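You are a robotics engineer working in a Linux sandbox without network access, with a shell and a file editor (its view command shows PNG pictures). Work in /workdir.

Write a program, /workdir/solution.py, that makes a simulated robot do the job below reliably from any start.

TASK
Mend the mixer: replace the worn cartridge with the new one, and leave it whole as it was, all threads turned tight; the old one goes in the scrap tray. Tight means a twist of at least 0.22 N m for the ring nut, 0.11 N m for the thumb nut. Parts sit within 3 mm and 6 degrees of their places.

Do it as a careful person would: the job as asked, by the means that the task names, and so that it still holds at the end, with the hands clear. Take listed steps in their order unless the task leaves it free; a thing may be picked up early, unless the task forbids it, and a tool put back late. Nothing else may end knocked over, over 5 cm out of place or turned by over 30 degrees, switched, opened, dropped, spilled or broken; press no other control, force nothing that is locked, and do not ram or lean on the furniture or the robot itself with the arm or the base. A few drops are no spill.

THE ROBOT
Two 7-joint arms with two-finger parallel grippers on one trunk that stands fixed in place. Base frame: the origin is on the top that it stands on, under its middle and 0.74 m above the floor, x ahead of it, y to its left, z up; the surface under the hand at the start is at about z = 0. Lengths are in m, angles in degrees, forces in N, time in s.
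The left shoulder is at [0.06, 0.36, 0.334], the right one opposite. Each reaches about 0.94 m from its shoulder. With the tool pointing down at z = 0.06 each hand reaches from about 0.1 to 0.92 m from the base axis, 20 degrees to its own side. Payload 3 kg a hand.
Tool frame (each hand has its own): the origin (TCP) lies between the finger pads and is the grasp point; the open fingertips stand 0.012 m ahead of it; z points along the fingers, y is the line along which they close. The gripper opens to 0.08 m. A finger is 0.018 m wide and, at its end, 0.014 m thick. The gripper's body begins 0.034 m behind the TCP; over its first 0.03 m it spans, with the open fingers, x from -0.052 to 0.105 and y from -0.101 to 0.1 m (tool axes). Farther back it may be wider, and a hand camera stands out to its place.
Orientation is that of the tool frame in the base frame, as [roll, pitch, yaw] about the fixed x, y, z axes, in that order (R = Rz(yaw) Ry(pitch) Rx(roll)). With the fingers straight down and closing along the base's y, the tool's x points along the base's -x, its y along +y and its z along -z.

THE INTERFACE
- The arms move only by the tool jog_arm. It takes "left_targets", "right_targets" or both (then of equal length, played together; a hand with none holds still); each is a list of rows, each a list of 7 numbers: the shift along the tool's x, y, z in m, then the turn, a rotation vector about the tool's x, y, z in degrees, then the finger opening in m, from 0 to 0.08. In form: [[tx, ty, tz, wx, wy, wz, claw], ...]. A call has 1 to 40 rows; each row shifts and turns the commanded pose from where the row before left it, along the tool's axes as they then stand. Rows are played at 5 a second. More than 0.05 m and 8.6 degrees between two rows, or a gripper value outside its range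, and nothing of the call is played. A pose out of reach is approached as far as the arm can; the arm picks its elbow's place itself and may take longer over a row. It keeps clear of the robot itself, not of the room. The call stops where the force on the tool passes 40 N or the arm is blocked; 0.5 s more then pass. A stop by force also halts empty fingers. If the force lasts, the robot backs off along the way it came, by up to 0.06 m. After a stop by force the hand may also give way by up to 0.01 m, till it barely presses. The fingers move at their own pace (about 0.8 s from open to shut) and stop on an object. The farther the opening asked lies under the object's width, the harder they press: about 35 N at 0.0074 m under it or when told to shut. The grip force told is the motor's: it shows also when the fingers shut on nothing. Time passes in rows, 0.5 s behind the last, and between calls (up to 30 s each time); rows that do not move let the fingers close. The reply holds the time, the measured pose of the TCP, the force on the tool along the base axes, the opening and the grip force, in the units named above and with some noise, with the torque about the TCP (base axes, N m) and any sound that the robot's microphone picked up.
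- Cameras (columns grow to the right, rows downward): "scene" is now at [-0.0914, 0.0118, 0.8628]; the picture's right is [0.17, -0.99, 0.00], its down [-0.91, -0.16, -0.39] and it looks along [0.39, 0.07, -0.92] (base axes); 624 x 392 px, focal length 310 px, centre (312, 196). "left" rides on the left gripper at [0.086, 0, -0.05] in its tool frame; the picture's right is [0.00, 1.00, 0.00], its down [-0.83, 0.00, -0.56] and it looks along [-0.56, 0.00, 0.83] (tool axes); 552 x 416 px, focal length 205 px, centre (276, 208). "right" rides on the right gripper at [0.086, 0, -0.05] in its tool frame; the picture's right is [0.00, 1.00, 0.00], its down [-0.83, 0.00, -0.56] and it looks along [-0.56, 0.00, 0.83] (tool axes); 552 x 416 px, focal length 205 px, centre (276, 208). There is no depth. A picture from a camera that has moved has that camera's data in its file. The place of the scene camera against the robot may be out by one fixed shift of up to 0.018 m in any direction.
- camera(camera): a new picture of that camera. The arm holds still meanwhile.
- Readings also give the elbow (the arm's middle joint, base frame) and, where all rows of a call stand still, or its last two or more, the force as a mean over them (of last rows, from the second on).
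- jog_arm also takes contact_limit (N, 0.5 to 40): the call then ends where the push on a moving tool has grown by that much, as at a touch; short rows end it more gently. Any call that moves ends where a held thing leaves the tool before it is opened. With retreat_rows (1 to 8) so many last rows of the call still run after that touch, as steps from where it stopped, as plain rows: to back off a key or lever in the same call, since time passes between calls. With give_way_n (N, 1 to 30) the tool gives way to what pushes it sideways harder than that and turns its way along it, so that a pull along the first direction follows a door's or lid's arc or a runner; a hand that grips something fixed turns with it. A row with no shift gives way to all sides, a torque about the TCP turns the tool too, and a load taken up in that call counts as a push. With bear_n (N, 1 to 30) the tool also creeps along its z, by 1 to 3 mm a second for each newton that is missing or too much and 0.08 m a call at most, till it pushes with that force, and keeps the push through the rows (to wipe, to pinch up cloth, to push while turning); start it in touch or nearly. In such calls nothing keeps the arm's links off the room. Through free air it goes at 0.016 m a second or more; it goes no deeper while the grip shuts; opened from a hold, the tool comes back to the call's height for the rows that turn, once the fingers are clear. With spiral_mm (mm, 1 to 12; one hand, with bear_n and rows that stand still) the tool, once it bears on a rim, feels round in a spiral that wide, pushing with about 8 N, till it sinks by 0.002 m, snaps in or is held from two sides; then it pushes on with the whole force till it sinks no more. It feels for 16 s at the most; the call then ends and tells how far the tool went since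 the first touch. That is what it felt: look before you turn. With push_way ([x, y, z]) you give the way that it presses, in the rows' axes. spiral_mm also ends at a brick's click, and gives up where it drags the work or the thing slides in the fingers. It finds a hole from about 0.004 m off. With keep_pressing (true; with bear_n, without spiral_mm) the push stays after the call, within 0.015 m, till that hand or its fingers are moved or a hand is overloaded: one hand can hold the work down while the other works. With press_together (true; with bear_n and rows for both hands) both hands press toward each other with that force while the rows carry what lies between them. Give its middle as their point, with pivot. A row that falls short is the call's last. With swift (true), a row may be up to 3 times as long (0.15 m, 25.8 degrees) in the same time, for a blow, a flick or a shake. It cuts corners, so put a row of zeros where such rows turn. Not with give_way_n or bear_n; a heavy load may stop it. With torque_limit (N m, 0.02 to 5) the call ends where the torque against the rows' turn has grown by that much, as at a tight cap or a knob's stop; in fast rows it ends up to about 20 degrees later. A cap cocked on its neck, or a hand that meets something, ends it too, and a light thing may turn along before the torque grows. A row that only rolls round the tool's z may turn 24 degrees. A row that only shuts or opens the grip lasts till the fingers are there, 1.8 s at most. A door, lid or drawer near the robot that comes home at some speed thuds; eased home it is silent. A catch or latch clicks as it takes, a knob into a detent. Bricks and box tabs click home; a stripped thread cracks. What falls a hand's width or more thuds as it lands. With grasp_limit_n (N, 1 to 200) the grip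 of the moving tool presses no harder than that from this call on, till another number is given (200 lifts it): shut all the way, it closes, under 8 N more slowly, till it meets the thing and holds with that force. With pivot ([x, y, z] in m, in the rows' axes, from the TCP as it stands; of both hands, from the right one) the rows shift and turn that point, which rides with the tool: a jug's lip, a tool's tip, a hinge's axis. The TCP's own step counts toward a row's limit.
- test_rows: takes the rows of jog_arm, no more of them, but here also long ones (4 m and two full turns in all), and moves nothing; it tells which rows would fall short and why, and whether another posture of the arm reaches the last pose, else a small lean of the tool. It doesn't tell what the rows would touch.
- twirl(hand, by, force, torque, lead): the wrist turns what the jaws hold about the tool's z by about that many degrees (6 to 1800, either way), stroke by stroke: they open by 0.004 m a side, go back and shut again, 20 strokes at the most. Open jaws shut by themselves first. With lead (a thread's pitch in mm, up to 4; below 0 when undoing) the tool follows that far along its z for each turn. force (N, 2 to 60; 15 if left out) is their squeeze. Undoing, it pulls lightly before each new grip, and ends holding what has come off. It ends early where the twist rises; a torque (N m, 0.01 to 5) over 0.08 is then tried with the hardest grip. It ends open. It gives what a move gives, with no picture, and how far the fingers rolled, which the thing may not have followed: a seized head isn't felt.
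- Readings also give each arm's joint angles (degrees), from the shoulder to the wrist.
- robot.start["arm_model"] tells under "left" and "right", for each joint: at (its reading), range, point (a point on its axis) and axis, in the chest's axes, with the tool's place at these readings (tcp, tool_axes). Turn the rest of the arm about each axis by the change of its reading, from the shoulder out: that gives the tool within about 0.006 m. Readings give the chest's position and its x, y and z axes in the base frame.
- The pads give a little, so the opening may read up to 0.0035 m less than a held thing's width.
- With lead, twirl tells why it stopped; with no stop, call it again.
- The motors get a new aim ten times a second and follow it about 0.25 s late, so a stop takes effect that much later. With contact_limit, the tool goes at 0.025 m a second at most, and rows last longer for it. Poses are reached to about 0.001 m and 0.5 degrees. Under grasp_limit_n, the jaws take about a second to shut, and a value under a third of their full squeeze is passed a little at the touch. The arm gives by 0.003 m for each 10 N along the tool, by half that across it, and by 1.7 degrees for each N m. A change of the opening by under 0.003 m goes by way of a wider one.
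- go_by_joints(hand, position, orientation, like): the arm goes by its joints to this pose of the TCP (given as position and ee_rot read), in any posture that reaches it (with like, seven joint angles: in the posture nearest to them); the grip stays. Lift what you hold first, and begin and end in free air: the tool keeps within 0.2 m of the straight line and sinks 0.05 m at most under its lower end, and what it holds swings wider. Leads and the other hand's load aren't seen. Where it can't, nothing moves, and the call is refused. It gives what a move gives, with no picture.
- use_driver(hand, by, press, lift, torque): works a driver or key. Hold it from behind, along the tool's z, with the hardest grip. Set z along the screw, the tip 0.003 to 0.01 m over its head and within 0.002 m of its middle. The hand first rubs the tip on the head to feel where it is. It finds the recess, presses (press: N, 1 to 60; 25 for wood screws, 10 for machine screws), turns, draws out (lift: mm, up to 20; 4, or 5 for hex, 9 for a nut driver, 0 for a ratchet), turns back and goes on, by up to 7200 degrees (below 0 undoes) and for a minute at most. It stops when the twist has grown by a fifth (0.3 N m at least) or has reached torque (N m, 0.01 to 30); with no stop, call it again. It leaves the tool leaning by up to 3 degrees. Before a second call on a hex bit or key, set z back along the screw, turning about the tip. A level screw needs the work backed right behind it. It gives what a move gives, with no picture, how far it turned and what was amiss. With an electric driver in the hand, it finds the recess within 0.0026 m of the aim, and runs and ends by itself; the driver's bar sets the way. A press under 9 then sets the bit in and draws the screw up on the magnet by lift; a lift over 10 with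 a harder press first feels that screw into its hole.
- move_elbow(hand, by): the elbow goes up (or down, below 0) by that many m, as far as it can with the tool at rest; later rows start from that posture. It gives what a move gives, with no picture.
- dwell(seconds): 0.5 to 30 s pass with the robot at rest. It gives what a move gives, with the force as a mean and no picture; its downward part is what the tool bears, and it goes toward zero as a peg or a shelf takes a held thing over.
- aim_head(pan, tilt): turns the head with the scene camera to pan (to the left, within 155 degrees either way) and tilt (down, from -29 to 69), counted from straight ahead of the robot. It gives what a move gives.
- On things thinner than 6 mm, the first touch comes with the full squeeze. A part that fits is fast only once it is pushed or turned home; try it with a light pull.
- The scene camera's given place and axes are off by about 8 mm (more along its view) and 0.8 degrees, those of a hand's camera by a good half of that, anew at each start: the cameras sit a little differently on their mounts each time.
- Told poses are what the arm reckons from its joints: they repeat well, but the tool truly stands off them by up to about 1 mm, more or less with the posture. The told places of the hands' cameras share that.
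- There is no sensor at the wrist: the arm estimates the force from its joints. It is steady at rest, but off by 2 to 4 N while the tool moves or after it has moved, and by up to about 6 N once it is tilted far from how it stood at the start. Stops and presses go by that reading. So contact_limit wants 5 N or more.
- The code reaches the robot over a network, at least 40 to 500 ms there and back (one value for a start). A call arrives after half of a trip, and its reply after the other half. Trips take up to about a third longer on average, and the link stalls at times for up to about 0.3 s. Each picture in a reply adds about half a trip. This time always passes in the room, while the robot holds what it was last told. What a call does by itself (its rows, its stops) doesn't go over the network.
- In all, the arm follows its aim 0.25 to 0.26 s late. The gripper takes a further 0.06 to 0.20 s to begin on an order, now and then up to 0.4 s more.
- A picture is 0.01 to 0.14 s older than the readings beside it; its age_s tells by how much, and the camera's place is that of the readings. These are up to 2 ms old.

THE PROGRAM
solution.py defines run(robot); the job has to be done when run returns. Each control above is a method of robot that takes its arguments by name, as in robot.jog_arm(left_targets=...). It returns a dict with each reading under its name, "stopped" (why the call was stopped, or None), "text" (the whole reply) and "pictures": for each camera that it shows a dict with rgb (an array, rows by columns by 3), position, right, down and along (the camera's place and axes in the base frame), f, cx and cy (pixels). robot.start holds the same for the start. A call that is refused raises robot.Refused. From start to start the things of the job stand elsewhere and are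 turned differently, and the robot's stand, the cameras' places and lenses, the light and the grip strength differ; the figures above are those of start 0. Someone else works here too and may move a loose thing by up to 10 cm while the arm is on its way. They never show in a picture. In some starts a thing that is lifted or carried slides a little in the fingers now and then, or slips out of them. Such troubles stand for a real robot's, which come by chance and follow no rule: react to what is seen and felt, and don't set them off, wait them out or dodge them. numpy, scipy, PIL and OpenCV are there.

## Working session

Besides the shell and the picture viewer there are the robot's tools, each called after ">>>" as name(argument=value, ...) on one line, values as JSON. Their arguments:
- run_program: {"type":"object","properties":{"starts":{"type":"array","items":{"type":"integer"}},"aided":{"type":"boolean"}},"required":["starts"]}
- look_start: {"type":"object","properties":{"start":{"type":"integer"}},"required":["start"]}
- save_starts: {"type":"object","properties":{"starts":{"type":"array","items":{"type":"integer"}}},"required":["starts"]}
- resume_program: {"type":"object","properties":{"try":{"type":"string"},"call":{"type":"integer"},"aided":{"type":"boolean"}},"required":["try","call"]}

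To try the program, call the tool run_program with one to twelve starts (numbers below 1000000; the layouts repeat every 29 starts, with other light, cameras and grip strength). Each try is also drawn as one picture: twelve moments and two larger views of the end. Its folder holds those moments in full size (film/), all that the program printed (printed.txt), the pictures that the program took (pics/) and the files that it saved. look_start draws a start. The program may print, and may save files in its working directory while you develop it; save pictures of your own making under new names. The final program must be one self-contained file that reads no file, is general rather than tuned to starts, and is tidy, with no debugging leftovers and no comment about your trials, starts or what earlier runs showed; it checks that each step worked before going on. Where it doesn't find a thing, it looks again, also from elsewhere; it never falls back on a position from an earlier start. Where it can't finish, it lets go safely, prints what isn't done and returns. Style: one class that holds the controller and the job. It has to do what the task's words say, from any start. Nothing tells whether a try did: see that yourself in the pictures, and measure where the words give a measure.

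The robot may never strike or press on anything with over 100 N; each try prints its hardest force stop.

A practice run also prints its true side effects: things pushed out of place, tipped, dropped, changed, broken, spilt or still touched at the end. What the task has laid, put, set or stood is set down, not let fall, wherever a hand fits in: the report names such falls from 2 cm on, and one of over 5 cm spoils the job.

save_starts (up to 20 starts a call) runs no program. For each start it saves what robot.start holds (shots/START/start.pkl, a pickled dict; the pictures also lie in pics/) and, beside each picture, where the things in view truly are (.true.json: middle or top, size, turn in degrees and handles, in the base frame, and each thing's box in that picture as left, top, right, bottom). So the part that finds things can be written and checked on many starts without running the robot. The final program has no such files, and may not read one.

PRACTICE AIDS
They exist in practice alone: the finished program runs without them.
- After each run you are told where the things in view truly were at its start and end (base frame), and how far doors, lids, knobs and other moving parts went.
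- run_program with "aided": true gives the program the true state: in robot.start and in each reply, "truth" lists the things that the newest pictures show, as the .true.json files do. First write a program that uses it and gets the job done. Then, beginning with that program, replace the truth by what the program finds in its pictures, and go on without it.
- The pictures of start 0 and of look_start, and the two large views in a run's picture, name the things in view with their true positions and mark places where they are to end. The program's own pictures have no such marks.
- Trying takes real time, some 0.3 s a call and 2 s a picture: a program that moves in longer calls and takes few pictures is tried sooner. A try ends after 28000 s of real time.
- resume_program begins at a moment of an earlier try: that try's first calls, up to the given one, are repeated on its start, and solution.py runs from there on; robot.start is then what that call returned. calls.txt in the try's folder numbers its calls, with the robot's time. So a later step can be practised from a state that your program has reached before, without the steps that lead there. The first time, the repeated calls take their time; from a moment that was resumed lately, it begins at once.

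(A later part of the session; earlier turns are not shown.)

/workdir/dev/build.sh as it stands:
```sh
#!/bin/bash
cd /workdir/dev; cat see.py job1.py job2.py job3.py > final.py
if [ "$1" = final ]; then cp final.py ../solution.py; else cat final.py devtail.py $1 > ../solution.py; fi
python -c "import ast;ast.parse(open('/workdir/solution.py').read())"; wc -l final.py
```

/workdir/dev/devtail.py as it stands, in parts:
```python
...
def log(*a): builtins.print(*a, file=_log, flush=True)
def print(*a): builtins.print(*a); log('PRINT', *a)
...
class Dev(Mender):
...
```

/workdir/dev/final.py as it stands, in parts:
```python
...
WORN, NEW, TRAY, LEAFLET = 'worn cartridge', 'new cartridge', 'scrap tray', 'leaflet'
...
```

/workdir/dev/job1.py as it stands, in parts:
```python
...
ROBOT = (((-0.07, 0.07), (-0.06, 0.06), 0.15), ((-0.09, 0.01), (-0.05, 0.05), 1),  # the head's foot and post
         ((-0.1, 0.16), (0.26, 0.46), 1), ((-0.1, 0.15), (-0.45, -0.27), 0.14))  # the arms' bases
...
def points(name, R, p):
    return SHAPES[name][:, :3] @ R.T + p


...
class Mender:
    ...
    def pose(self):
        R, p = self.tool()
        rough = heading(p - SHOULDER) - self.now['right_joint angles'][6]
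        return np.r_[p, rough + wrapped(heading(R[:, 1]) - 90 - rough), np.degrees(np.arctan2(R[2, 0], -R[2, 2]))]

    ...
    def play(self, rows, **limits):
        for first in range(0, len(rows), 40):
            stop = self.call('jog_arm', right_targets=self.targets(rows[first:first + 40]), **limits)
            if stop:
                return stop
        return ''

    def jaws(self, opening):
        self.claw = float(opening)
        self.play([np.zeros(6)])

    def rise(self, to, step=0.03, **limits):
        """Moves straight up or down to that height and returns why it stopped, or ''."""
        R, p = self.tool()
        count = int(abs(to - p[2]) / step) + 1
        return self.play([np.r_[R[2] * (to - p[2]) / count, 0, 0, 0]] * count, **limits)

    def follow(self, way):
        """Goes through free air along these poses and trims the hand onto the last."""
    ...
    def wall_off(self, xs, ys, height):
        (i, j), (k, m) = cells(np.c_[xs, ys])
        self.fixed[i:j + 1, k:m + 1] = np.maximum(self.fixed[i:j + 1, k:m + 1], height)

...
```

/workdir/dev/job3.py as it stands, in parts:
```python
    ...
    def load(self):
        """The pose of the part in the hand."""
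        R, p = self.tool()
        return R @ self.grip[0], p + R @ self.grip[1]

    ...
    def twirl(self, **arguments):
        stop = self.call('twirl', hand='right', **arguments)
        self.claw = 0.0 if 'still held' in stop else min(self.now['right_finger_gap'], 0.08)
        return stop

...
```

View /workdir/pics/m1.png

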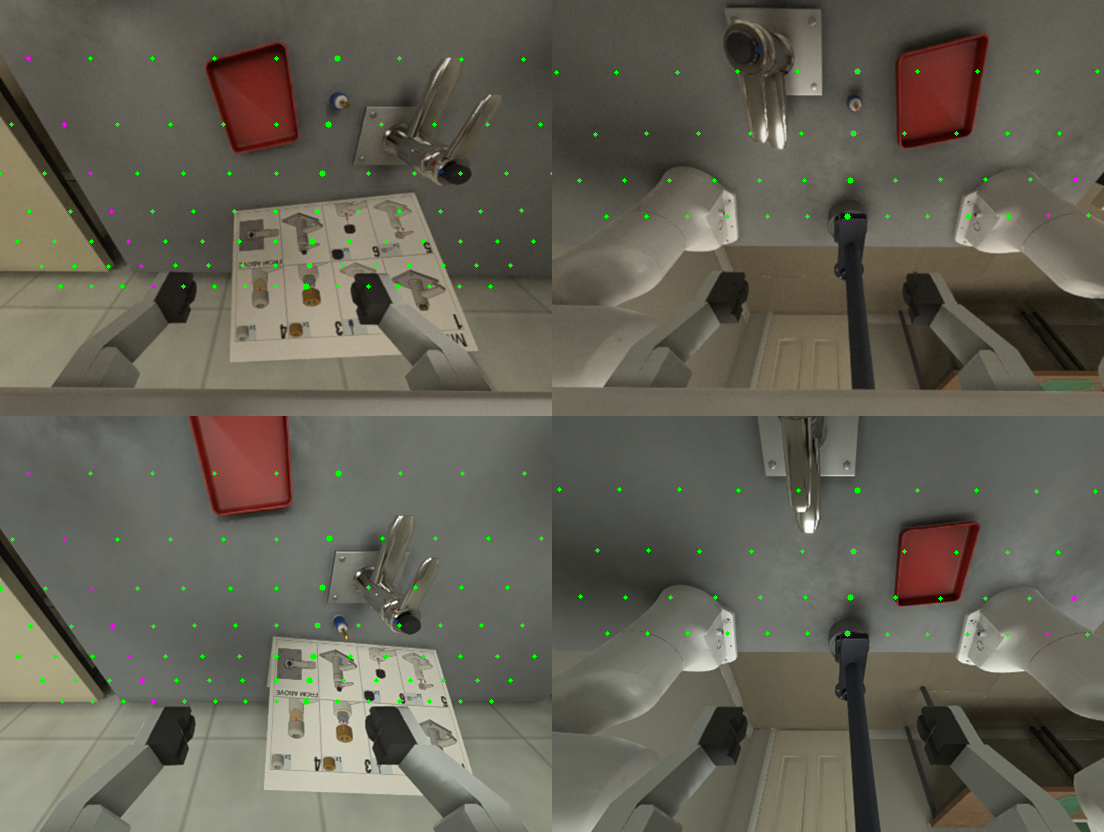

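```bash
cd /workdir/runs; sed -n 230,295p 029_start0/log.txt | cut -c1-210 | grep -v "refine\|refresh"; grep -h -o "click\|pop\|thud\|crack" 029_*/log.txt 024_*/log.txt | sort | uniq -c
```

```text
    > jog_arm {'contact_limit': 8} t=790.2 [ 0.4003 -0.0809  0.0343  0.3995 -0.1   ] F=[-0.7, -0.9, 2.1] gap=0.0675    
    = feel_down 0.0355 8 -> -0.0012  cpu 0.0
    = pick -> None  cpu 0.2
  put_on dome cover t=793.0
    picture 35 at [ 0.322  0.13   0.219 -0.4   -0.1  ]
    > jog_arm {'contact_limit': 7} t=804.7 [ 0.3217  0.1301  0.1397 -0.3     0.    ] F=[0.9, -0.5, 3.1] gap=0.0465  TRUE rel [  0.3  -0.1 -16.7] tilt 0 yaw -91.0 snap stopped in row 28 (right hand): TOUCH
    = put_on -> None  cpu 0.2
  seated dome cover t=808.1
    picture 36 at [ 0.322  0.13   0.21  -0.4   -0.1  ]
    = seated -> True  cpu 0.2
  = install -> None  cpu 0.8
install handle t=812.2
  locate handle t=812.2
    picture 37 at [  0.248   0.281   0.219 210.      0.   ]
    = recheck handle view -> True ERR [-0.1 -0.2 -0. ] tilt 0/0 cpu 0.0
    = locate -> None ERR [-0.1 -0.2 -0. ] tilt 0/0 cpu 0.2
  pick handle t=821.9
    = grips handle -> [1: [2: [  0.22     0.28     0.0145 179.6991   0.    ] None]]  cpu 0.0
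    picture 38 at [  0.219   0.28    0.062 179.5     0.2  ]
    = recheck handle view 1 -> True ERR [ 0.3 -0.5 -0. ] tilt 0/0 cpu 0.0
    > jog_arm {'contact_limit': 8} t=835.8 [  0.2201   0.2794   0.0155 179.5998  -0.1   ] F=[0.0, -0.5, 2.5] gap=0.0624    
    = feel_down 0.0145 8 -> 0.0010  cpu 0.0
    = pick -> None  cpu 0.2
  put_on handle t=838.8
    picture 39 at [ 0.321  0.129  0.201 -0.2    0.2  ]
    > jog_arm {'contact_limit': 7} t=854.8 [ 0.3222  0.1298  0.1587 -1.1     0.    ] F=[2.6, 2.0, -0.7] gap=0.0426  TRUE rel [-33.2   0.2  -2.7] tilt 0 yaw -90.0 snap stopped in row 16 (right hand): TOUCH
    = put_on -> None  cpu 0.2
  seated handle t=858.4
    picture 40 at [ 0.322  0.13   0.216 -0.2    0.2  ]
    = seated -> True  cpu 0.2
  = install -> None  cpu 0.8
install thumb nut t=862.5
  locate thumb nut t=862.5
    picture 41 at [ 0.368 -0.022  0.22  -0.101  0.3  ]
    = recheck thumb nut view -> True ERR [-1.2  0.1 -0.9] tilt 0/0 cpu 0.0
    = locate -> None ERR [-1.2  0.1 -0.9] tilt 0/0 cpu 0.2
  pick thumb nut t=868.0
    = grips thumb nut -> [73: [2: [ 0.3688 -0.0209  0.0145 10.      0.    ] None] [2: [ 0.3688 -0.0209  0.0145 20.      0.    ] None]]  cpu 0.1
    picture 42 at [ 0.369 -0.021  0.059 10.3   -0.1  ]
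    = recheck thumb nut view 1 -> True ERR [-0.8 -0.  -0.9] tilt 0/0 cpu 0.0
    > jog_arm {'contact_limit': 8} t=882.7 [ 0.3693 -0.021   0.0135  9.7     0.    ] F=[0.0, -0.1, 2.1] gap=0.0447    
    = feel_down 0.0145 8 -> -0.0010  cpu 0.0
    = pick -> None  cpu 0.2
  put_on thumb nut t=884.8
    picture 43 at [ 0.322  0.13   0.198 -0.1    0.   ]
    > jog_arm {'contact_limit': 7} t=892.5 [ 0.3217  0.1299  0.1819 -0.0003 -0.1   ] F=[2.0, 1.0, 2.5] gap=0.0237  TRUE rel [ 0.3  0.1 -4.9] tilt 0 yaw 109.0  stopped in row 7 (right hand): TOUCH
    = put_on -> None  cpu 0.2
  tighten thumb nut t=892.5
     28 pop
```

```bash
cd /workdir/runs; for d in 024_* 029_*; do echo -n "$d: "; grep -c "snap" $d/log.txt; done; grep -h "snap" 024_start1[45]/log.txt | cut -c1-250; grep -n "heard" ../dev/v1.py | head; grep -h -B3 -A3 "in new\|^\[in " 024_start14/log.txt | cut -c1-160 | head -30
```

```text
024_start14: 2
024_start15: 2
024_start16: 2
024_start17: 2
024_start18: 3
024_start19: 2
024_start21: 2
024_start22: 2
024_start23: 0
024_start24: 2
024_start26: 2
024_start27: 2
029_start0: 2
029_start8: 2
[in 1.3] t=510.8 p=[0.3216, 0.1299, 0.1418] e=[-0.4 -0.1  0. ] F=[-1.2, 1.4, 1.1] gap=0.046 gf=35.2 TRUE rel=[  0.4   0.1 -18.8] tilt=0 yaw=-100.0  snap row 28: TOUCH
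[in -0.4] t=538.5 p=[0.3219, 0.1298, 0.1571] e=[-0.1 -0.2  0. ] F=[-3.8, 0.7, -0.2] gap=0.0426 gf=36.5 TRUE rel=[-32.9   0.2  -1.1] tilt=0 yaw=-90.0  snap row 16: TOUCH
[in 0.2] t=525.9 p=[0.3718, 0.2308, 0.1407] e=[-0.2  0.8  0. ] F=[0.7, 2.2, 0.4] gap=0.0465 gf=41.8 TRUE rel=[  0.2  -0.8 -17.7] tilt=0 yaw=-91.0  snap row 28: TOUCH
[in 0.4] t=549.9 p=[0.3719, 0.2307, 0.1579] e=[-0.1  0.7  0. ] F=[-1.0, 5.0, -0.1] gap=0.0427 gf=42.1 TRUE rel=[-32.9  -0.7  -1.9] tilt=0 yaw=-91.0  snap row 16: TOUCH
48:        print(f"[{tag}] t={l['time_s']} p={l[h+'_position']} e={np.round((self.pose()[0]-self.aim)*1000,1)} F={l[h+'_force']} gap={l[h+'_finger_gap']} gf={l[h+'_gripper_force']} {tr} {l[h+'_joint angles'] if j else ''} {l.get('heard') or ''} {(l['stopped'] or '').replace('stopped in row','row').replace(' (right hand)','').replace('the force on the tool changed by as much as was asked','TOUCH').split(';')[0][:150]}")
140:        r = self.robot.camera(camera=cam); self.now = {**self.now, 'heard': None, 'stopped': None, **r}
[grab new cartridge] t=350.0 p=[0.362, 0.0067, 0.0557] e=[ 0.   0.7 -0.3] F=[-0.4, 1.2, 0.8] gap=0.0072 gf=36.6 TRUE rel=[  0.    0.3 -15.7] tilt=0 yaw=154.0   
[lifted] t=351.0 p=[0.3619, 0.0066, 0.0963] e=[-0.1  0.6  0.3] F=[-1.0, 1.0, -0.3] gap=0.0072 gf=35.5 TRUE rel=[  0.1  -0.6 -16.3] tilt=0 yaw=154.0   
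[over] t=354.6 p=[0.3221, 0.1307, 0.1844] e=[ 0.1  0.7 -0.6] F=[-0.3, 1.0, 0.6] gap=0.0072 gf=35.5 TRUE rel=[  0.9   0.3 -16.4] tilt=0 yaw=-176.0 [-50.4, -37.1,
[in 20.8] t=356.6 p=[0.3223, 0.1303, 0.1708] e=[0.3 0.3 0. ] F=[-0.7, 2.1, 0.9] gap=0.0072 gf=36.3 TRUE rel=[  0.7   0.7 -15.8] tilt=0 yaw=-176.0   row 7: TOUCH
[STOP] t=359.7 p=[0.3217, 0.1305, 0.1498] e=[0. 0. 0.] F=[-1.2, 0.2, 1.1] gap=0.0072 gf=35.9 TRUE rel=[  0.3  -0.5 -15.8] tilt=0 yaw=-175.0 [-54.1, -39.7, 113.5
stopped in row 5 (right hand): it sank and bears again, or is held from two sides; the commanded pose is now the measured one
[spiral] t=359.7 p=[0.3217, 0.1305, 0.1498] e=[0. 0. 0.] F=[-1.2, 0.2, 1.1] gap=0.0072 gf=35.9 TRUE rel=[  0.3  -0.5 -15.8] tilt=0 yaw=-175.0   row 5: it sank a
[in -0.2] t=360.7 p=[0.3218, 0.1305, 0.1498] e=[0.1 0.  0. ] F=[-0.4, 0.6, 1.4] gap=0.0072 gf=35.7 TRUE rel=[  0.2  -0.5 -15.8] tilt=0 yaw=-175.0   row 1: TOUCH
[press] t=361.9 p=[0.3219, 0.1306, 0.1496] e=[0.2 0.1 3.8] F=[-3.2, -2.7, 11.2] gap=0.0072 gf=36.2 TRUE rel=[  0.1   0.4 -16.6] tilt=0 yaw=-175.0   
pick ring nut [ 0.24  -0.021] -20 0.029599999999999998
[grab ring nut] t=373.1 p=[0.2398, -0.0209, 0.0273] e=[-0.2  0.1 -0.7] F=[0.1, 0.9, 1.1] gap=0.0395 gf=36.0 TRUE rel=[  0.2  -0.1 -15.3] tilt=0 yaw=90.0   
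[lifted] t=374.2 p=[0.2402, -0.0207, 0.0682] e=[0.2 0.3 0.2] F=[-1.0, 2.4, 0.5] gap=0.0395 gf=35.7 TRUE rel=[ -0.2  -0.3 -15.2] tilt=0 yaw=90.0   
[over] t=378.4 p=[0.3223, 0.1304, 0.2121] e=[ 0.3  0.4 -0.9] F=[-1.3, 1.1, -0.3] gap=0.0395 gf=35.7 TRUE rel=[ -0.3  -0.4 -15.1] tilt=0 yaw=110.0 [-49.1, -31.2,
[in -0.8] t=384.4 p=[0.3218, 0.1299, 0.1392] e=[-0.2 -0.1  0. ] F=[-0.2, 0.9, 1.4] gap=0.0395 gf=36.2 TRUE rel=[  0.2   0.1 -15.2] tilt=0 yaw=110.0   row 26: TO
SLIDE ring nut 386.4 1 [] [0.5 0.3 5.7] 0 0 [0.3223, 0.1297, 0.1448] 0.0505
[twirl 970.0 6] t=456.8 p=[0.3221, 0.1301, 0.141] e=[0. 0. 0.] F=[-1.6, 1.3, 0.2] gap=0.0597 gf=0.1 TRUE rel=[ -0.1  -0.1 -21. ] tilt=0 yaw=-144.0 [-49.8, -51.2
[twirl 113.0 3] t=485.6 p=[0.3221, 0.1297, 0.1405] e=[0. 0. 0.] F=[-0.3, 0.6, 1.3] gap=0.0589 gf=0.1 TRUE rel=[ -0.1   0.3 -21.5] tilt=0 yaw=92.0 [-66.7, -29.1,
--
[grab dome cover] t=499.3 p=[0.2802, 0.3001, 0.036] e=[0.2 0.1 0.5] F=[-0.5, 1.7, 2.1] gap=0.046 gf=36.1 TRUE rel=[ -0.2  -0.1 -18. ] tilt=0 yaw=-90.0   
[lifted] t=500.3 p=[0.2804, 0.3001, 0.0751] e=[ 0.4  0.1 -0.4] F=[-1.0, 1.9, -0.6] gap=0.0464 gf=35.5 TRUE rel=[  0.6  -0.1 -19.1] tilt=0 yaw=-90.0   
[over] t=504.5 p=[0.3216, 0.1298, 0.2211] e=[-0.4 -0.2  0.6] F=[-0.3, 1.8, 1.7] gap=0.046 gf=35.9 TRUE rel=[  0.4   0.2 -19.1] tilt=0 yaw=-100.0 [-60.9, -17.5, 
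[in 1.3] t=510.8 p=[0.3216, 0.1299, 0.1418] e=[-0.4 -0.1  0. ] F=[-1.2, 1.4, 1.1] gap=0.046 gf=35.2 TRUE rel=[  0.4   0.1 -18.8] tilt=0 yaw=-100.0  snap row 28:
[press] t=512.0 p=[0.3216, 0.13, 0.1418] e=[-0.4  0.   4. ] F=[-2.8, -5.0, 10.8] gap=0.046 gf=35.5 TRUE rel=[  0.4   0.  -18.8] tilt=0 yaw=-100.0   
pick mixer handle [ 0.558 -0.301] 0.0 0.03
[grab mixer handle] t=526.3 p=[0.5585, -0.3006, 0.0142] e=[ 0.5  0.4 -0.3] F=[-1.1, 1.8, 0.6] gap=0.0426 gf=36.0 TRUE rel=[-33.5  -0.4  -1.2] tilt=0 yaw=-90.0  
[lifted] t=527.5 p=[0.5581, -0.3005, 0.0541] e=[ 0.1  0.5 -0.4] F=[-1.3, 1.6, 0.9] gap=0.0426 gf=35.9 TRUE rel=[-33.1  -0.5  -1.1] tilt=0 yaw=-90.0   
[over] t=534.5 p=[0.3223, 0.1299, 0.1996] e=[ 0.3 -0.1  0.1] F=[-2.1, 0.8, 0.2] gap=0.0426 gf=36.2 TRUE rel=[-33.3   0.1  -0.6] tilt=0 yaw=-90.0 [-0.9, 25.9, 65
[in -0.4] t=538.5 p=[0.3219, 0.1298, 0.1571] e=[-0.1 -0.2  0. ] F=[-3.8, 0.7, -0.2] gap=0.0426 gf=36.5 TRUE rel=[-32.9   0.2  -1.1] tilt=0 yaw=-90.0  snap row 1
[press] t=539.7 p=[0.3219, 0.1298, 0.1571] e=[-0.1 -0.2  4. ] F=[-4.0, -2.1, 8.6] gap=0.0426 gf=36.0 TRUE rel=[-32.9   0.2  -1.1] tilt=0 yaw=-90.0   
pick thumb nut [ 0.28 -0.04] 0 0.03
```

```bash
cd /workdir/dev; cat > res.py <<'E'

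def restore(robot, pkl, **over):
    j = Dev(robot); s = pickle.load(open(pkl, 'rb'))['state']
    for k, v in {**s, **over}.items(): setattr(j, k, v)
    for xs, ys, height in ROBOT: j.wall_off(xs, ys, height)
    j.wall_off((max(points(LEAFLET, *j.things[LEAFLET])[:, 0].max() + 0.04, j.axis[0] + 0.2), 1), (-1, 1), 1)
    return j
E
cat res.py > x1.py; cat >> x1.py <<'E'
def run(robot):
    j = restore(robot, glob.glob('/workdir/runs/029_start0/v032*')[0], held=None, claw=0.06)
    def tell(tag):
        r = robot.camera(camera='right'); T = {t['name']: t for t in r['truth']}
        print(tag, j.now['time_s'], j.pose().round(4), j.now['right_force'], j.now['right_finger_gap'], j.now.get('fingers rolled'), j.now.get('strokes'), j.now['stopped'], [(T[n]['centre'], T[n]['yaw']) for n in ('ring nut', 'new cartridge') if n in T])
    tell('start')
    for k in range(12):
        s = j.twirl(by=150 if k > 2 else 300, force=25, torque=0.35, lead=0.2); tell(k)
        if k == 0: print(j.now['text'])
        if s: break
import glob
E
./build.sh x1.py
```

```text
990 final.py
```

>>> resume_program(try="029_start0", call=230, aided=true)

```text
start 0: the program ran to its end; ended at 802 s after 21 calls; force stops 0; side effects: none; picture: runs/030_start0/film.png
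truly, at the start (base frame, m): new cartridge middle [0.257, 0.005, 0.04], turned 62.0 degrees; dome cover middle [0.322, 0.13, 0.123], turned -90.0 degrees; mixer handle middle [0.289, 0.13, 0.156], turned -90.0 degrees; thumb nut middle [0.322, 0.13, 0.174], turned -90.0 degrees; scrap top [0.264, -0.135, 0.004], turned -78.0 degrees; leaflet middle [0.569, 0.02, 0.133], turned -82.0 degrees; scrap tray middle [0.264, -0.135, 0.014], turned -78.0 degrees
truly, at the end (base frame, m): new cartridge middle [0.322, 0.13, 0.133], turned -129.0 degrees; ring nut middle [0.322, 0.13, 0.119], turned 84.0 degrees; dome cover middle [0.401, -0.08, 0.018], turned -90.0 degrees; mixer handle middle [0.254, 0.28, 0.013], turned 90.0 degrees; thumb nut middle [0.37, -0.021, 0.009], turned 120.0 degrees; worn cartridge middle [0.254, -0.139, 0.044], turned -60.0 degrees; scrap top [0.264, -0.135, 0.004], turned -78.0 degrees; leaflet middle [0.569, 0.02, 0.133], turned -82.0 degrees; scrap tray middle [0.264, -0.135, 0.014], turned -78.0 degrees
0.1   ] [-0.4, -0.8, 0.5] 0.0606 None None None [([0.322, 0.13, 0.124], -142.0), ([0.322, 0.129, 0.134], 2.0)]
0 572.1 [ 0.3219  0.1304  0.1388 59.9014 -0.2   ] [-0.1, -0.1, 0.3] 0.0606 300.0 3 None [([0.322, 0.13, 0.123], -82.0), ([0.322, 0.13, 0.134], 2.0)]
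time_s: 572.1
left_position: [0.3596, 0.5605, 0.5198]
left_ee_rot: [180.0, -0.1, 180.0]
left_force: [0.0, -0.6, 0.2]
left_mean force: [0.24, -0.13, 0.25]
left_ft_torque: [0.01, 0.13, 0.0]
left_finger_gap: 0.0801
left_gripper_force: 0.1
left_joint angles: [0.8, -38.6, -23.1, 123.4, -14.2, 92.9, -18.3]
left_elbow: [-0.0782, 0.394, 0.6281]
right_position: [0.3219, 0.1304, 0.1388]
right_ee_rot: [179.6, 0.2, -120.1]
right_force: [-0.1, -0.1, 0.3]
right_mean force: [0.11, -0.03, 0.59]
right_ft_torque: [0.0, -0.03, -0.02]
right_finger_gap: 0.0606
right_gripper_force: 0.1
right_joint angles: [18.1, 24.9, 43.5, 125.2, -26.7, 39.2, 20.2]
right_elbow: [0.2211, -0.2481, 0.595]
chest position: [0.0001, 0.0001, 0.334]
chest axes: [[1.0, 0.0, 0.0], [0.0, 1.0, 0.0], [0.0, 0.0, 1.0]]
head pan, tilt: [9.8, 66.9]
fingers rolled: 300.0
strokes: 3
1 602.3 [  0.3219   0.1299   0.1385 119.8052  -0.5   ] [0.9, 0.3, 0.5] 0.0606 300.0 4 None [([0.322, 0.13, 0.122], -21.0), ([0.322, 0.13, 0.134], -32.0)]
2 622.6 [ 0.322   0.1301  0.1385 -0.0019  1.1   ] [0.3, 0.3, 1.4] 0.0606 300.0 3 None [([0.322, 0.13, 0.12], 40.0), ([0.322, 0.13, 0.134], -92.0)]
3 639.4 [  0.3221   0.1296   0.1385 -30.3983   1.    ] [-0.5, 0.5, 1.7] 0.0603 150.0 2 None [([0.322, 0.13, 0.12], -109.0), ([0.322, 0.13, 0.134], -128.0)]
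4 664.0 [ 0.3221  0.1299  0.1381 -0.4084  0.8   ] [0.8, -0.5, 1.4] 0.0597 150.0 3 None [([0.322, 0.13, 0.119], 109.0), ([0.322, 0.13, 0.133], -129.0)]
5 682.6 [  0.3218   0.1298   0.1387 -30.2983   1.    ] [1.1, 0.2, 1.3] 0.06 150.0 2 None [([0.322, 0.13, 0.119], 88.0), ([0.322, 0.13, 0.133], -129.0)]
6 718.4 [0.3224 0.1299 0.1387 0.4853 1.4001] [1.5, 0.4, 2.1] 0.0609 150.0 4 None [([0.322, 0.13, 0.119], 88.0), ([0.322, 0.13, 0.133], -129.0)]
7 747.4 [  0.322    0.1306   0.1394 -28.0972   1.6   ] [0.6, -0.4, 1.7] 0.0609 150.0 4 None [([0.322, 0.13, 0.119], 84.0), ([0.322, 0.13, 0.133], -129.0)]
8 774.6 [0.3227 0.13   0.1389 1.9841 1.3001] [-0.2, -0.2, 1.0] 0.0606 150.0 3 None [([0.322, 0.13, 0.119], 84.0), ([0.322, 0.13, 0.133], -129.0)]
9 801.5 [ 0.3219  0.1302  0.1388 93.6136 -0.6002] [0.6, -0.4, 0.8] 0.0606 85.0 3 the twist at the wrist rose to the torque asked for [([0.322, 0.13, 0.119], 84.0), ([0.322, 0.13, 0.133], -129.0)]
```

```bash
cd /workdir/dev; tail -22 ../runs/030_start0/calls.txt | head -16; cat res.py > x1.py; cat >> x1.py <<'E'
def run(robot):
    j = restore(robot, glob.glob('/workdir/runs/029_start0/v032*')[0], held=None, claw=0.06)
    def tell(tag):
        r = robot.camera(camera='right'); T = {t['name']: t for t in r['truth']}
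        print(tag, j.pose().round(4), j.now['right_force'], j.now['right_ft_torque'], j.now['right_finger_gap'], j.now['right_gripper_force'], j.now['stopped'], [(T[n]['yaw']) for n in ('ring nut', 'new cartridge') if n in T])
    tell('start')
    j.jaws(0); tell('shut')
    for k in range(22):
        j.play([[0, 0, 0, 0, 0, 1]] * (1 if k < 12 else 3) + [np.zeros(6)] * 2); tell(k)
import glob
E
./build.sh x1.py
```

```text
230 543.3 s jog_arm
231 543.5 s camera
232 572.1 s twirl
233 572.2 s camera
234 602.3 s twirl
235 602.4 s camera
236 622.6 s twirl
237 622.8 s camera
238 639.4 s twirl
239 639.6 s camera
240 664.0 s twirl
241 664.1 s camera
242 682.6 s twirl
243 682.8 s camera
244 718.4 s twirl
245 718.6 s camera
990 final.py
```

>>> resume_program(try="030_start0", call=242, aided=true)

```text
start 0: the program ran to its end; ended at 722 s after 47 calls; force stops 0; side effects: mx nut is still touched; picture: runs/031_start0/film.png
truly, at the start (base frame, m): new cartridge middle [0.257, 0.005, 0.04], turned 62.0 degrees; dome cover middle [0.322, 0.13, 0.123], turned -90.0 degrees; mixer handle middle [0.289, 0.13, 0.156], turned -90.0 degrees; thumb nut middle [0.322, 0.13, 0.174], turned -90.0 degrees; scrap top [0.264, -0.135, 0.004], turned -78.0 degrees; leaflet middle [0.569, 0.02, 0.133], turned -82.0 degrees; scrap tray middle [0.264, -0.135, 0.014], turned -78.0 degrees
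truly, at the end (base frame, m): new cartridge middle [0.322, 0.13, 0.133], turned -129.0 degrees; ring nut middle [0.322, 0.13, 0.119], turned 88.0 degrees; dome cover middle [0.401, -0.08, 0.018], turned -90.0 degrees; mixer handle middle [0.254, 0.28, 0.013], turned 90.0 degrees; thumb nut middle [0.37, -0.021, 0.009], turned 120.0 degrees; worn cartridge middle [0.254, -0.139, 0.044], turned -60.0 degrees; scrap top [0.264, -0.135, 0.004], turned -78.0 degrees; leaflet middle [0.569, 0.02, 0.133], turned -82.0 degrees; scrap tray middle [0.264, -0.135, 0.014], turned -78.0 degrees
, -129.0]
1 [  0.3218   0.13     0.1389 -31.6983   1.    ] [1.2, -0.5, 2.3] [-0.09, 0.17, 0.13] 0.0396 34.5 None [88.0, -129.0]
2 [  0.3217   0.13     0.1389 -32.7983   1.    ] [-0.5, -1.5, 2.5] [-0.01, 0.1, 0.08] 0.0396 34.5 None [88.0, -129.0]
3 [  0.3217   0.1301   0.1388 -33.6983   1.    ] [-0.9, -0.2, 0.8] [0.22, -0.18, -0.11] 0.0396 35.4 None [88.0, -129.0]
4 [  0.3217   0.1301   0.1389 -34.7983   1.    ] [-0.3, -1.6, 2.0] [-0.06, 0.05, 0.11] 0.0396 35.3 None [88.0, -129.0]
5 [  0.3216   0.1301   0.1388 -35.6983   1.    ] [0.7, -0.2, 1.3] [0.27, -0.02, -0.05] 0.0396 34.8 None [88.0, -129.0]
6 [  0.3218   0.13     0.1388 -36.8983   1.    ] [0.7, 0.3, 1.3] [0.29, -0.03, 0.04] 0.0393 34.9 None [88.0, -129.0]
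7 [  0.3216   0.1301   0.1388 -37.6983   1.    ] [-0.2, -0.6, 2.3] [-0.09, 0.14, 0.18] 0.0393 34.8 None [88.0, -129.0]
8 [  0.3218   0.1301   0.1389 -38.7948   1.    ] [0.6, -1.7, 0.2] [-0.16, 0.16, 0.11] 0.0393 35.0 None [88.0, -129.0]
9 [  0.3216   0.1302   0.139  -39.6948   1.    ] [0.2, -1.5, 0.8] [-0.01, 0.06, 0.19] 0.0393 35.1 None [88.0, -129.0]
10 [  0.3217   0.1301   0.139  -40.4948   1.    ] [0.7, -0.9, 1.4] [0.15, 0.01, 0.29] 0.0393 34.9 None [88.0, -129.0]
11 [  0.3216   0.1302   0.1391 -41.693    1.    ] [0.5, -0.2, 0.6] [0.02, 0.23, 0.29] 0.0393 35.1 None [88.0, -129.0]
12 [  0.322    0.1298   0.1393 -44.693    1.    ] [1.2, 0.3, 0.8] [-0.14, 0.16, 0.16] 0.0393 35.0 None [88.0, -129.0]
13 [  0.322    0.1299   0.1399 -47.6969   0.9   ] [1.4, 0.0, 0.0] [0.12, 0.05, -0.12] 0.0384 35.1 None [88.0, -129.0]
14 [  0.3217   0.1303   0.14   -50.3969   0.9   ] [-2.6, -2.7, 2.8] [0.16, -0.25, 0.24] 0.0387 34.8 None [88.0, -129.0]
15 [  0.3217   0.1304   0.1401 -53.2937   0.9   ] [-1.3, -3.0, 1.2] [0.28, -0.21, 0.23] 0.039 35.1 None [88.0, -129.0]
16 [  0.3218   0.1302   0.1401 -56.3937   0.9   ] [-3.0, -3.4, 3.9] [-0.06, 0.06, 0.4] 0.0393 34.8 None [88.0, -129.0]
17 [  0.3219   0.1302   0.1402 -59.3937   0.9   ] [-4.6, -2.6, 5.8] [-0.02, 0.05, 0.38] 0.0393 35.1 None [88.0, -129.0]
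18 [  0.3218   0.1302   0.1402 -62.4953   0.9   ] [-1.6, -2.5, 6.0] [0.07, 0.01, 0.21] 0.0393 35.2 None [88.0, -129.0]
19 [  0.3219   0.1302   0.1402 -65.5958   0.6   ] [-2.7, -2.1, 6.7] [-0.17, 0.3, 0.02] 0.0393 34.8 None [88.0, -129.0]
20 [  0.3218   0.1303   0.1403 -68.7906   0.9   ] [-0.6, -3.2, 4.7] [0.13, 0.18, 0.08] 0.039 34.9 None [88.0, -129.0]
21 [  0.3219   0.1302   0.1403 -72.2916   0.8   ] [-0.6, -0.8, 4.6] [0.1, 0.01, 0.02] 0.0387 35.0 None [88.0, -129.0]
```

```bash
cd /workdir/dev; cat res.py > x1.py; cat >> x1.py <<'E'
def run(robot):
    j = restore(robot, glob.glob('/workdir/runs/029_start0/v032*')[0], held=None, claw=0.06)
    def tell(tag):
        r = robot.camera(camera='right'); T = {t['name']: t for t in r['truth']}
        log(tag, j.pose().round(4), j.now['right_force'], j.now['right_ft_torque'], j.now['right_finger_gap'], j.now['right_gripper_force'], (j.now['stopped'] or '')[:18], [(T[n]['yaw']) for n in ('ring nut', 'new cartridge') if n in T])
    tell('start')
    j.rise(0.143)
    for lim in (0.03, 0.03, 0.06, 0.06, 0.12, 0.12, 0.18):
        j.follow([np.r_[j.axis[:2], 0.143, 60, 0]])
        j.play([[0, 0, 0, 0, 0, 1.5]] * 30, torque_limit=lim); tell(f'AIR {lim}')
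    for lim in (0.1, 0.15, 0.2, 0.25, 0.25, 0.3, 0.3, 0.35, 0.35, 0.4, 0.4, 0.5):
        j.jaws(0.06)
        j.follow([np.r_[j.axis[:2], 0.14, 60, 0]]); j.rise(0.138); j.jaws(0); tell('shut')
        j.play([[0, 0, 0, 0, 0, 1.5]] * 30, torque_limit=lim); tell(f'RING {lim}')
import glob
E
./build.sh x1.py
```

```text
990 final.py
```

>>> resume_program(try="030_start0", call=242, aided=true)

```text
start 0: the program ran to its end; ended at 845 s after 116 calls; force stops 0; side effects: mx nut is still touched; mx new is still touched; picture: runs/032_start0/film.png
truly, at the start (base frame, m): new cartridge middle [0.257, 0.005, 0.04], turned 62.0 degrees; dome cover middle [0.322, 0.13, 0.123], turned -90.0 degrees; mixer handle middle [0.289, 0.13, 0.156], turned -90.0 degrees; thumb nut middle [0.322, 0.13, 0.174], turned -90.0 degrees; scrap top [0.264, -0.135, 0.004], turned -78.0 degrees; leaflet middle [0.569, 0.02, 0.133], turned -82.0 degrees; scrap tray middle [0.264, -0.135, 0.014], turned -78.0 degrees
truly, at the end (base frame, m): new cartridge middle [0.322, 0.13, 0.133], turned -130.0 degrees; ring nut middle [0.322, 0.13, 0.119], turned 51.0 degrees; dome cover middle [0.401, -0.08, 0.018], turned -90.0 degrees; mixer handle middle [0.254, 0.28, 0.013], turned 90.0 degrees; thumb nut middle [0.37, -0.021, 0.009], turned 120.0 degrees; worn cartridge middle [0.254, -0.139, 0.044], turned -60.0 degrees; scrap top [0.264, -0.135, 0.004], turned -78.0 degrees; leaflet middle [0.569, 0.02, 0.133], turned -82.0 degrees; scrap tray middle [0.264, -0.135, 0.014], turned -78.0 degrees
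```

```bash
cd /workdir/runs; grep -v "^>" 032_start0/log.txt | cut -c1-200
```

```text
start [  0.3219   0.1299   0.1389 -30.2983   1.    ] [1.1, 0.2, 1.3] [0.09, 0.14, 0.0] 0.06 0.1  [88.0, -129.0]
AIR 0.03 [ 0.3216  0.1294  0.1426 54.1     0.    ] [0.1, -1.3, 1.7] [0.15, 0.05, -0.04] 0.06 0.0 stopped in row 6 ( [88.0, -129.0]
AIR 0.03 [ 0.3219  0.1293  0.1429 25.8     0.    ] [1.1, -0.6, 1.5] [0.04, 0.07, -0.01] 0.06 0.0 stopped in row 25  [88.0, -129.0]
AIR 0.06 [ 0.3217  0.1288  0.143  15.5     0.    ] [-0.3, -0.1, 1.4] [-0.05, -0.07, 0.03] 0.06 0.1  [88.0, -129.0]
AIR 0.06 [ 0.3219  0.1294  0.1429 32.4     0.    ] [1.0, -0.9, 0.9] [0.06, 0.05, -0.04] 0.06 0.1 stopped in row 20  [88.0, -129.0]
AIR 0.12 [ 0.3215  0.1292  0.1429 14.9997 -0.1   ] [1.0, -0.6, 0.9] [0.05, 0.12, -0.07] 0.06 0.1  [88.0, -129.0]
AIR 0.12 [ 0.3215  0.1292  0.1428 15.0998  0.1   ] [0.7, -2.0, 1.2] [0.13, -0.01, -0.07] 0.06 0.2  [88.0, -129.0]
AIR 0.18 [ 0.3214  0.1292  0.143  15.0998  0.1   ] [0.7, -0.3, 1.0] [0.06, 0.01, -0.06] 0.06 0.1  [88.0, -129.0]
shut [ 0.3212  0.1291  0.1382 60.1     0.1   ] [-1.6, 0.4, 0.7] [0.07, -0.12, -0.03] 0.0396 35.0  [88.0, -129.0]
RING 0.1 [ 0.3212  0.1291  0.1382 59.7     0.1   ] [0.7, -0.5, 2.2] [0.12, 0.11, -0.22] 0.0396 35.1 stopped in row 2 ( [87.0, -129.0]
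shut [ 0.3212  0.1292  0.1381 60.2998  0.1   ] [0.5, -0.5, 1.4] [0.15, 0.01, -0.03] 0.0396 34.7  [88.0, -129.0]
RING 0.15 [ 0.3212  0.1292  0.1381 59.8     0.1   ] [-0.4, 0.4, 2.0] [0.03, -0.11, -0.19] 0.0396 35.3 stopped in row 2 ( [87.0, -129.0]
shut [ 0.3212  0.1293  0.138  60.4     0.1   ] [0.1, -0.6, 1.4] [0.16, 0.01, -0.01] 0.0396 35.1  [87.0, -129.0]
RING 0.2 [ 0.3212  0.1293  0.138  60.      0.1   ] [0.0, -1.2, 1.6] [0.03, -0.05, -0.12] 0.0396 35.4 stopped in row 2 ( [87.0, -129.0]
shut [ 0.3214  0.1291  0.1381 60.1     0.1   ] [-0.5, -0.9, 1.9] [0.13, -0.12, -0.05] 0.0396 35.4  [87.0, -129.0]
RING 0.25 [ 0.3214  0.1292  0.1381 59.4     0.1   ] [-0.3, -0.2, 2.4] [0.03, -0.1, -0.24] 0.0396 35.0 stopped in row 2 ( [87.0, -129.0]
shut [ 0.321   0.129   0.1386 60.0998  0.1   ] [0.3, -0.5, 1.6] [0.14, 0.21, 0.14] 0.0396 34.6  [87.0, -129.0]
RING 0.25 [ 0.321   0.129   0.1386 59.2998  0.1   ] [-0.1, 0.0, 2.6] [0.13, 0.28, 0.0] 0.0396 34.9 stopped in row 2 ( [87.0, -129.0]
shut [ 0.3212  0.1291  0.1388 60.1993 -0.2   ] [1.1, 0.6, 1.9] [-0.15, -0.19, -0.14] 0.0396 34.8  [87.0, -129.0]
RING 0.3 [ 0.3211  0.1294  0.1387 47.799  -0.2   ] [-0.2, -1.3, 1.4] [0.15, -0.05, -0.43] 0.0393 33.7 stopped in row 10  [87.0, -129.0]
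shut [ 0.3215  0.1295  0.1381 60.0998  0.1   ] [1.8, -1.2, 1.1] [0.11, 0.21, 0.02] 0.0396 35.0  [87.0, -129.0]
RING 0.3 [ 0.3215  0.1295  0.1381 58.6     0.1   ] [-0.1, -0.7, 2.4] [0.03, -0.13, -0.22] 0.0396 35.0 stopped in row 3 ( [86.0, -129.0]
shut [ 0.3212  0.1294  0.1379 60.      0.1   ] [0.1, 0.9, 1.6] [0.03, 0.03, -0.07] 0.0396 34.8  [86.0, -129.0]
RING 0.35 [ 0.3212  0.1294  0.1379 54.4     0.1   ] [0.0, 0.3, 1.7] [-0.02, -0.08, -0.08] 0.0396 34.8 stopped in row 5 ( [81.0, -129.0]
shut [ 0.3216  0.13    0.138  60.0998  0.1   ] [0.9, 0.3, 1.3] [-0.02, 0.18, 0.09] 0.0393 34.9  [81.0, -129.0]
RING 0.35 [ 0.3216  0.13    0.1379 44.5     0.1   ] [0.2, 0.2, 0.8] [0.11, 0.03, -0.12] 0.0393 35.0 stopped in row 12  [65.0, -130.0]
shut [ 0.3214  0.1296  0.138  60.      0.    ] [0.4, 0.4, 1.3] [-0.01, -0.01, 0.01] 0.0396 35.4  [66.0, -130.0]
RING 0.4 [ 0.3215  0.1298  0.138  47.4998 -0.1   ] [0.0, -0.4, 1.3] [0.09, -0.06, -0.11] 0.039 33.6 stopped in row 10  [62.0, -130.0]
shut [ 0.3215  0.1292  0.138  60.2    -0.    ] [0.6, -0.5, 1.2] [0.1, -0.01, -0.08] 0.0396 35.3  [62.0, -130.0]
RING 0.4 [ 0.3214  0.1294  0.138  47.7997 -0.1   ] [-0.2, -1.2, 2.3] [0.08, 0.0, -0.23] 0.039 33.0 stopped in row 9 ( [61.0, -130.0]
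shut [ 0.3216  0.1292  0.138  59.9997 -0.1   ] [-0.1, -0.2, 2.0] [0.01, 0.03, -0.07] 0.0396 35.0  [61.0, -130.0]
RING 0.5 [ 0.3213  0.1294  0.138  36.6003  0.2   ] [0.7, 0.2, 1.7] [-0.09, 0.08, -0.04] 0.039 33.1 stopped in row 18  [51.0, -130.0]
```

```bash
cd /workdir/dev; cat res.py > x1.py; cat >> x1.py <<'E'
def run(robot):
    j = restore(robot, glob.glob('/workdir/runs/029_start0/v032*')[0], held=None, claw=0.06)
    def tell(tag):
        r = robot.camera(camera='right'); T = {t['name']: t for t in r['truth']}
        log(tag, j.pose().round(4), j.now['right_force'], j.now['right_ft_torque'], j.now['right_finger_gap'], j.now['right_gripper_force'], (j.now['stopped'] or '')[:18], [(T[n]['yaw']) for n in ('ring nut', 'new cartridge') if n in T])
    tell('start')
    for lim in np.repeat([0.09, 0.09, 0.12, 0.15, 0.18, 0.21, 0.24, 0.27, 0.3, 0.33, 0.36, 0.4, 0.45, 0.5, 0.6, 0.8], 2):
        j.jaws(0.06)
        j.follow([np.r_[j.axis[:2] + [0.0003, 0.0005], 0.14, 90, 0]]); j.rise(0.1385); j.jaws(0)
        j.play([[0, 0, 0, 0, 0, 1.5]] * 40, torque_limit=float(lim)); tell(f'RING {lim}')
import glob
E
./build.sh x1.py
```

```text
990 final.py
```

>>> resume_program(try="030_start0", call=238, aided=true)

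```text
start 0: the program ran to its end; ended at 944 s after 202 calls; force stops 0; side effects: mx nut is still touched; mx new is still touched; picture: runs/033_start0/film.png
truly, at the start (base frame, m): new cartridge middle [0.257, 0.005, 0.04], turned 62.0 degrees; dome cover middle [0.322, 0.13, 0.123], turned -90.0 degrees; mixer handle middle [0.289, 0.13, 0.156], turned -90.0 degrees; thumb nut middle [0.322, 0.13, 0.174], turned -90.0 degrees; scrap top [0.264, -0.135, 0.004], turned -78.0 degrees; leaflet middle [0.569, 0.02, 0.133], turned -82.0 degrees; scrap tray middle [0.264, -0.135, 0.014], turned -78.0 degrees
truly, at the end (base frame, m): new cartridge middle [0.322, 0.13, 0.133], turned -131.0 degrees; ring nut middle [0.322, 0.13, 0.119], turned 80.0 degrees; dome cover middle [0.401, -0.08, 0.018], turned -90.0 degrees; mixer handle middle [0.254, 0.28, 0.013], turned 90.0 degrees; thumb nut middle [0.37, -0.021, 0.009], turned 120.0 degrees; worn cartridge middle [0.254, -0.139, 0.044], turned -60.0 degrees; scrap top [0.264, -0.135, 0.004], turned -78.0 degrees; leaflet middle [0.569, 0.02, 0.133], turned -82.0 degrees; scrap tray middle [0.264, -0.135, 0.014], turned -78.0 degrees
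```

```bash
cd /workdir/runs; grep -v "^>" 033_start0/log.txt | cut -c1-200; grep -i "crack\|click\|snap" 033_start0/log.txt
```

```text
start [  0.3222   0.1297   0.1387 -30.3983   1.    ] [-0.5, 0.5, 1.7] [-0.01, 0.0, -0.15] 0.0603 0.1  [-109.0, -128.0]
RING 0.09 [ 0.3218  0.1306  0.1387 82.3    -0.    ] [-0.1, 0.5, 0.8] [-0.06, -0.03, 0.01] 0.0393 34.8 stopped in row 6 ( [-116.0, -128.0]
RING 0.09 [ 0.3222  0.1303  0.1386 69.9    -0.    ] [0.3, -0.7, 1.8] [0.09, -0.07, 0.09] 0.0396 35.4 stopped in row 16  [-137.0, -129.0]
RING 0.09 [ 0.3218  0.1301  0.1386 79.5997 -0.1   ] [0.0, -1.4, 1.2] [0.11, 0.13, -0.06] 0.0393 35.0 stopped in row 9 ( [-147.0, -129.0]
RING 0.09 [ 0.3219  0.1299  0.1384 76.2     0.    ] [0.8, -0.1, 1.5] [-0.01, -0.01, -0.21] 0.0396 35.2 stopped in row 11  [-161.0, -130.0]
RING 0.12 [ 0.3219  0.13    0.1386 87.3    -0.    ] [0.3, -0.2, 1.6] [0.1, 0.13, -0.07] 0.0393 34.6 stopped in row 3 ( [-164.0, -130.0]
RING 0.12 [ 0.322   0.1299  0.1388 89.8     0.    ] [0.3, 0.8, 1.6] [-0.15, 0.16, -0.16] 0.039 34.8 stopped in row 2 ( [-164.0, -130.0]
RING 0.15 [ 0.3221  0.1299  0.1387 90.2    -0.    ] [1.5, -0.2, 1.5] [0.03, 0.38, -0.04] 0.0393 35.0 stopped in row 2 ( [-164.0, -130.0]
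RING 0.15 [ 0.3218  0.1301  0.1382 30.1002 -0.1   ] [-0.1, -1.0, 1.1] [0.19, 0.08, -0.01] 0.039 34.9  [137.0, -130.0]
RING 0.18 [ 0.3218  0.1298  0.1386 88.7993  0.2   ] [0.6, 0.3, 2.2] [-0.04, -0.07, -0.4] 0.0393 34.9 stopped in row 3 ( [137.0, -130.0]
RING 0.18 [ 0.3217  0.1299  0.1389 89.2997  0.2   ] [0.1, -0.2, 0.1] [0.05, -0.12, -0.43] 0.0393 34.9 stopped in row 2 ( [137.0, -130.0]
RING 0.21 [ 0.3217  0.1298  0.1386 88.3997  0.2   ] [-0.2, 0.4, 1.3] [-0.05, 0.04, -0.26] 0.0393 35.0 stopped in row 3 ( [137.0, -130.0]
RING 0.21 [ 0.3218  0.1299  0.1389 89.2997  0.2   ] [0.7, 0.2, 1.1] [0.02, -0.01, -0.37] 0.0393 35.5 stopped in row 2 ( [137.0, -130.0]
RING 0.24 [ 0.3218  0.1296  0.1386 89.0005  0.1   ] [-0.3, -0.8, 1.7] [0.03, 0.14, -0.14] 0.0393 34.7 stopped in row 3 ( [137.0, -130.0]
RING 0.24 [ 0.3217  0.1298  0.1387 88.8003  0.1   ] [-0.1, -0.2, 1.1] [0.06, 0.0, -0.46] 0.0393 35.1 stopped in row 3 ( [137.0, -130.0]
RING 0.27 [ 0.3219  0.1305  0.1384 83.0995  0.1   ] [0.0, 0.3, 1.1] [-0.03, -0.15, -0.21] 0.0393 35.4 stopped in row 6 ( [137.0, -130.0]
RING 0.27 [ 0.3219  0.1305  0.1389 89.1003  0.1   ] [0.2, 0.0, 0.5] [0.09, -0.16, -0.21] 0.0393 35.0 stopped in row 3 ( [137.0, -130.0]
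RING 0.3 [ 0.3218  0.1298  0.1393 88.3028 -0.4   ] [-0.7, -0.4, 1.4] [0.06, -0.21, -0.33] 0.0393 34.9 stopped in row 3 ( [137.0, -130.0]
RING 0.3 [ 0.3219  0.1298  0.1387 89.2     0.    ] [0.0, -0.6, 3.5] [0.08, 0.14, -0.1] 0.0393 34.8 stopped in row 2 ( [137.0, -130.0]
RING 0.33 [ 0.3218  0.1298  0.1385 87.4     0.    ] [0.3, -0.2, 2.1] [0.09, 0.27, -0.17] 0.0393 35.2 stopped in row 3 ( [137.0, -130.0]
RING 0.33 [ 0.3219  0.1296  0.1386 88.5    -0.    ] [0.6, -1.4, 1.9] [0.05, 0.26, -0.06] 0.0393 34.6 stopped in row 3 ( [137.0, -130.0]
RING 0.36 [ 0.3217  0.13    0.1386 82.5     0.    ] [0.7, 1.6, 1.1] [-0.04, 0.13, -0.26] 0.0393 34.9 stopped in row 6 ( [137.0, -130.0]
RING 0.36 [ 0.3218  0.1299  0.1385 86.9     0.    ] [1.2, 0.2, 1.9] [-0.05, 0.46, 0.04] 0.0393 35.4 stopped in row 3 ( [137.0, -130.0]
RING 0.4 [ 0.3218  0.13    0.1386 87.1     0.    ] [0.8, 1.1, 2.4] [-0.13, 0.25, 0.09] 0.0393 35.0 stopped in row 3 ( [137.0, -130.0]
RING 0.4 [ 0.322   0.1303  0.1386 31.7     0.    ] [0.5, 0.3, 1.6] [-0.21, 0.01, -0.03] 0.039 34.4 stopped in row 40  [137.0, -130.0]
RING 0.45 [ 0.3218  0.13    0.1388 84.5    -0.    ] [-0.4, -0.7, 1.0] [0.04, -0.32, -0.12] 0.0393 35.4 stopped in row 5 ( [137.0, -130.0]
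RING 0.45 [ 0.3218  0.1301  0.1387 84.8     0.    ] [0.5, -0.3, 1.5] [-0.01, -0.15, -0.29] 0.0393 34.4 stopped in row 5 ( [137.0, -130.0]
RING 0.5 [ 0.3219  0.13    0.1385 57.7997 -0.2   ] [1.3, 0.2, 1.4] [0.06, 0.19, -0.07] 0.0393 35.5 stopped in row 23  [137.0, -130.0]
RING 0.5 [ 0.3221  0.1304  0.1388 57.8998 -0.1   ] [0.3, 0.4, 1.5] [-0.04, -0.06, -0.09] 0.0393 34.0 stopped in row 23  [137.0, -130.0]
RING 0.6 [ 0.3217  0.13    0.1386 30.9    -0.    ] [2.2, -0.2, 0.3] [-0.03, 0.25, 0.4] 0.0393 35.0  [137.0, -130.0]
RING 0.6 [ 0.3215  0.13    0.1388 30.7     0.1   ] [0.6, -0.1, 1.4] [0.12, 0.12, 0.44] 0.0393 34.8  [138.0, -130.0]
RING 0.8 [ 0.3218  0.1303  0.1399 31.      0.    ] [1.3, -0.8, 3.7] [-0.08, 0.19, 0.63] 0.0384 34.5  [138.0, -130.0]
RING 0.8 [ 0.3215  0.1298  0.138  30.4995  0.3   ] [0.4, 0.8, 1.6] [-0.01, -0.03, 0.07] 0.0393 34.4  [80.0, -131.0]
```

```bash
cd /workdir/dev; cat res.py > x1.py; cat >> x1.py <<'E'
def run(robot):
    j = restore(robot, glob.glob('/workdir/runs/029_start0/v032*')[0], held=None, claw=0.06)
    def tell(tag):
        r = robot.camera(camera='right'); T = {t['name']: t for t in r['truth']}
        log(tag, j.pose().round(4), j.now['right_force'], j.now['right_ft_torque'], j.now['right_finger_gap'], j.now.get('fingers rolled'), (j.now['stopped'] or '')[:18], [(T[n]['yaw'], T[n]['centre'][2], T[n]['tilt']) for n in ('ring nut', 'new cartridge') if n in T])
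    tell('start')
    j.rise(0.1445)
    j.twirl(by=900, force=25, torque=0.35, lead=1.5); tell('900')
    for z, lims in ((0.1405, [0.12] * 6 + [0.15, 0.15, 0.2, 0.2, 0.25, 0.3, 0.35, 0.4]), (0.1395, [0.15, 0.25, 0.35, 0.45]), (0.1375, [0.15, 0.15, 0.2, 0.25, 0.3, 0.35]), (0.1395, [0.15, 0.3, -0.15, -0.25, -0.35, -0.45])):
      for lim in lims:
        j.jaws(0.06)
        j.follow([np.r_[j.axis[:2] + [0.0003, 0.0005], max(z, 0.1395), 90, 0]])
        if z < 0.139: j.rise(z)
        j.jaws(0)
        j.play([[0, 0, 0, 0, 0, 1.5 * np.sign(lim)]] * 40, torque_limit=abs(float(lim))); tell(f'RING {lim}')
import glob
E
./build.sh x1.py
```

```text
990 final.py
```

>>> resume_program(try="029_start0", call=230, aided=true)

```text
start 0: the program ran to its end; ended at 857 s after 170 calls; force stops 0; side effects: mx nut is still touched; picture: runs/034_start0/film.png
truly, at the start (base frame, m): new cartridge middle [0.257, 0.005, 0.04], turned 62.0 degrees; dome cover middle [0.322, 0.13, 0.123], turned -90.0 degrees; mixer handle middle [0.289, 0.13, 0.156], turned -90.0 degrees; thumb nut middle [0.322, 0.13, 0.174], turned -90.0 degrees; scrap top [0.264, -0.135, 0.004], turned -78.0 degrees; leaflet middle [0.569, 0.02, 0.133], turned -82.0 degrees; scrap tray middle [0.264, -0.135, 0.014], turned -78.0 degrees
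truly, at the end (base frame, m): new cartridge middle [0.322, 0.129, 0.133], turned 0.0 degrees; ring nut middle [0.322, 0.13, 0.119], turned 93.0 degrees; dome cover middle [0.401, -0.08, 0.018], turned -90.0 degrees; mixer handle middle [0.254, 0.28, 0.013], turned 90.0 degrees; thumb nut middle [0.37, -0.021, 0.009], turned 120.0 degrees; worn cartridge middle [0.254, -0.139, 0.044], turned -60.0 degrees; scrap top [0.264, -0.135, 0.004], turned -78.0 degrees; leaflet middle [0.569, 0.02, 0.133], turned -82.0 degrees; scrap tray middle [0.264, -0.135, 0.014], turned -78.0 degrees
```

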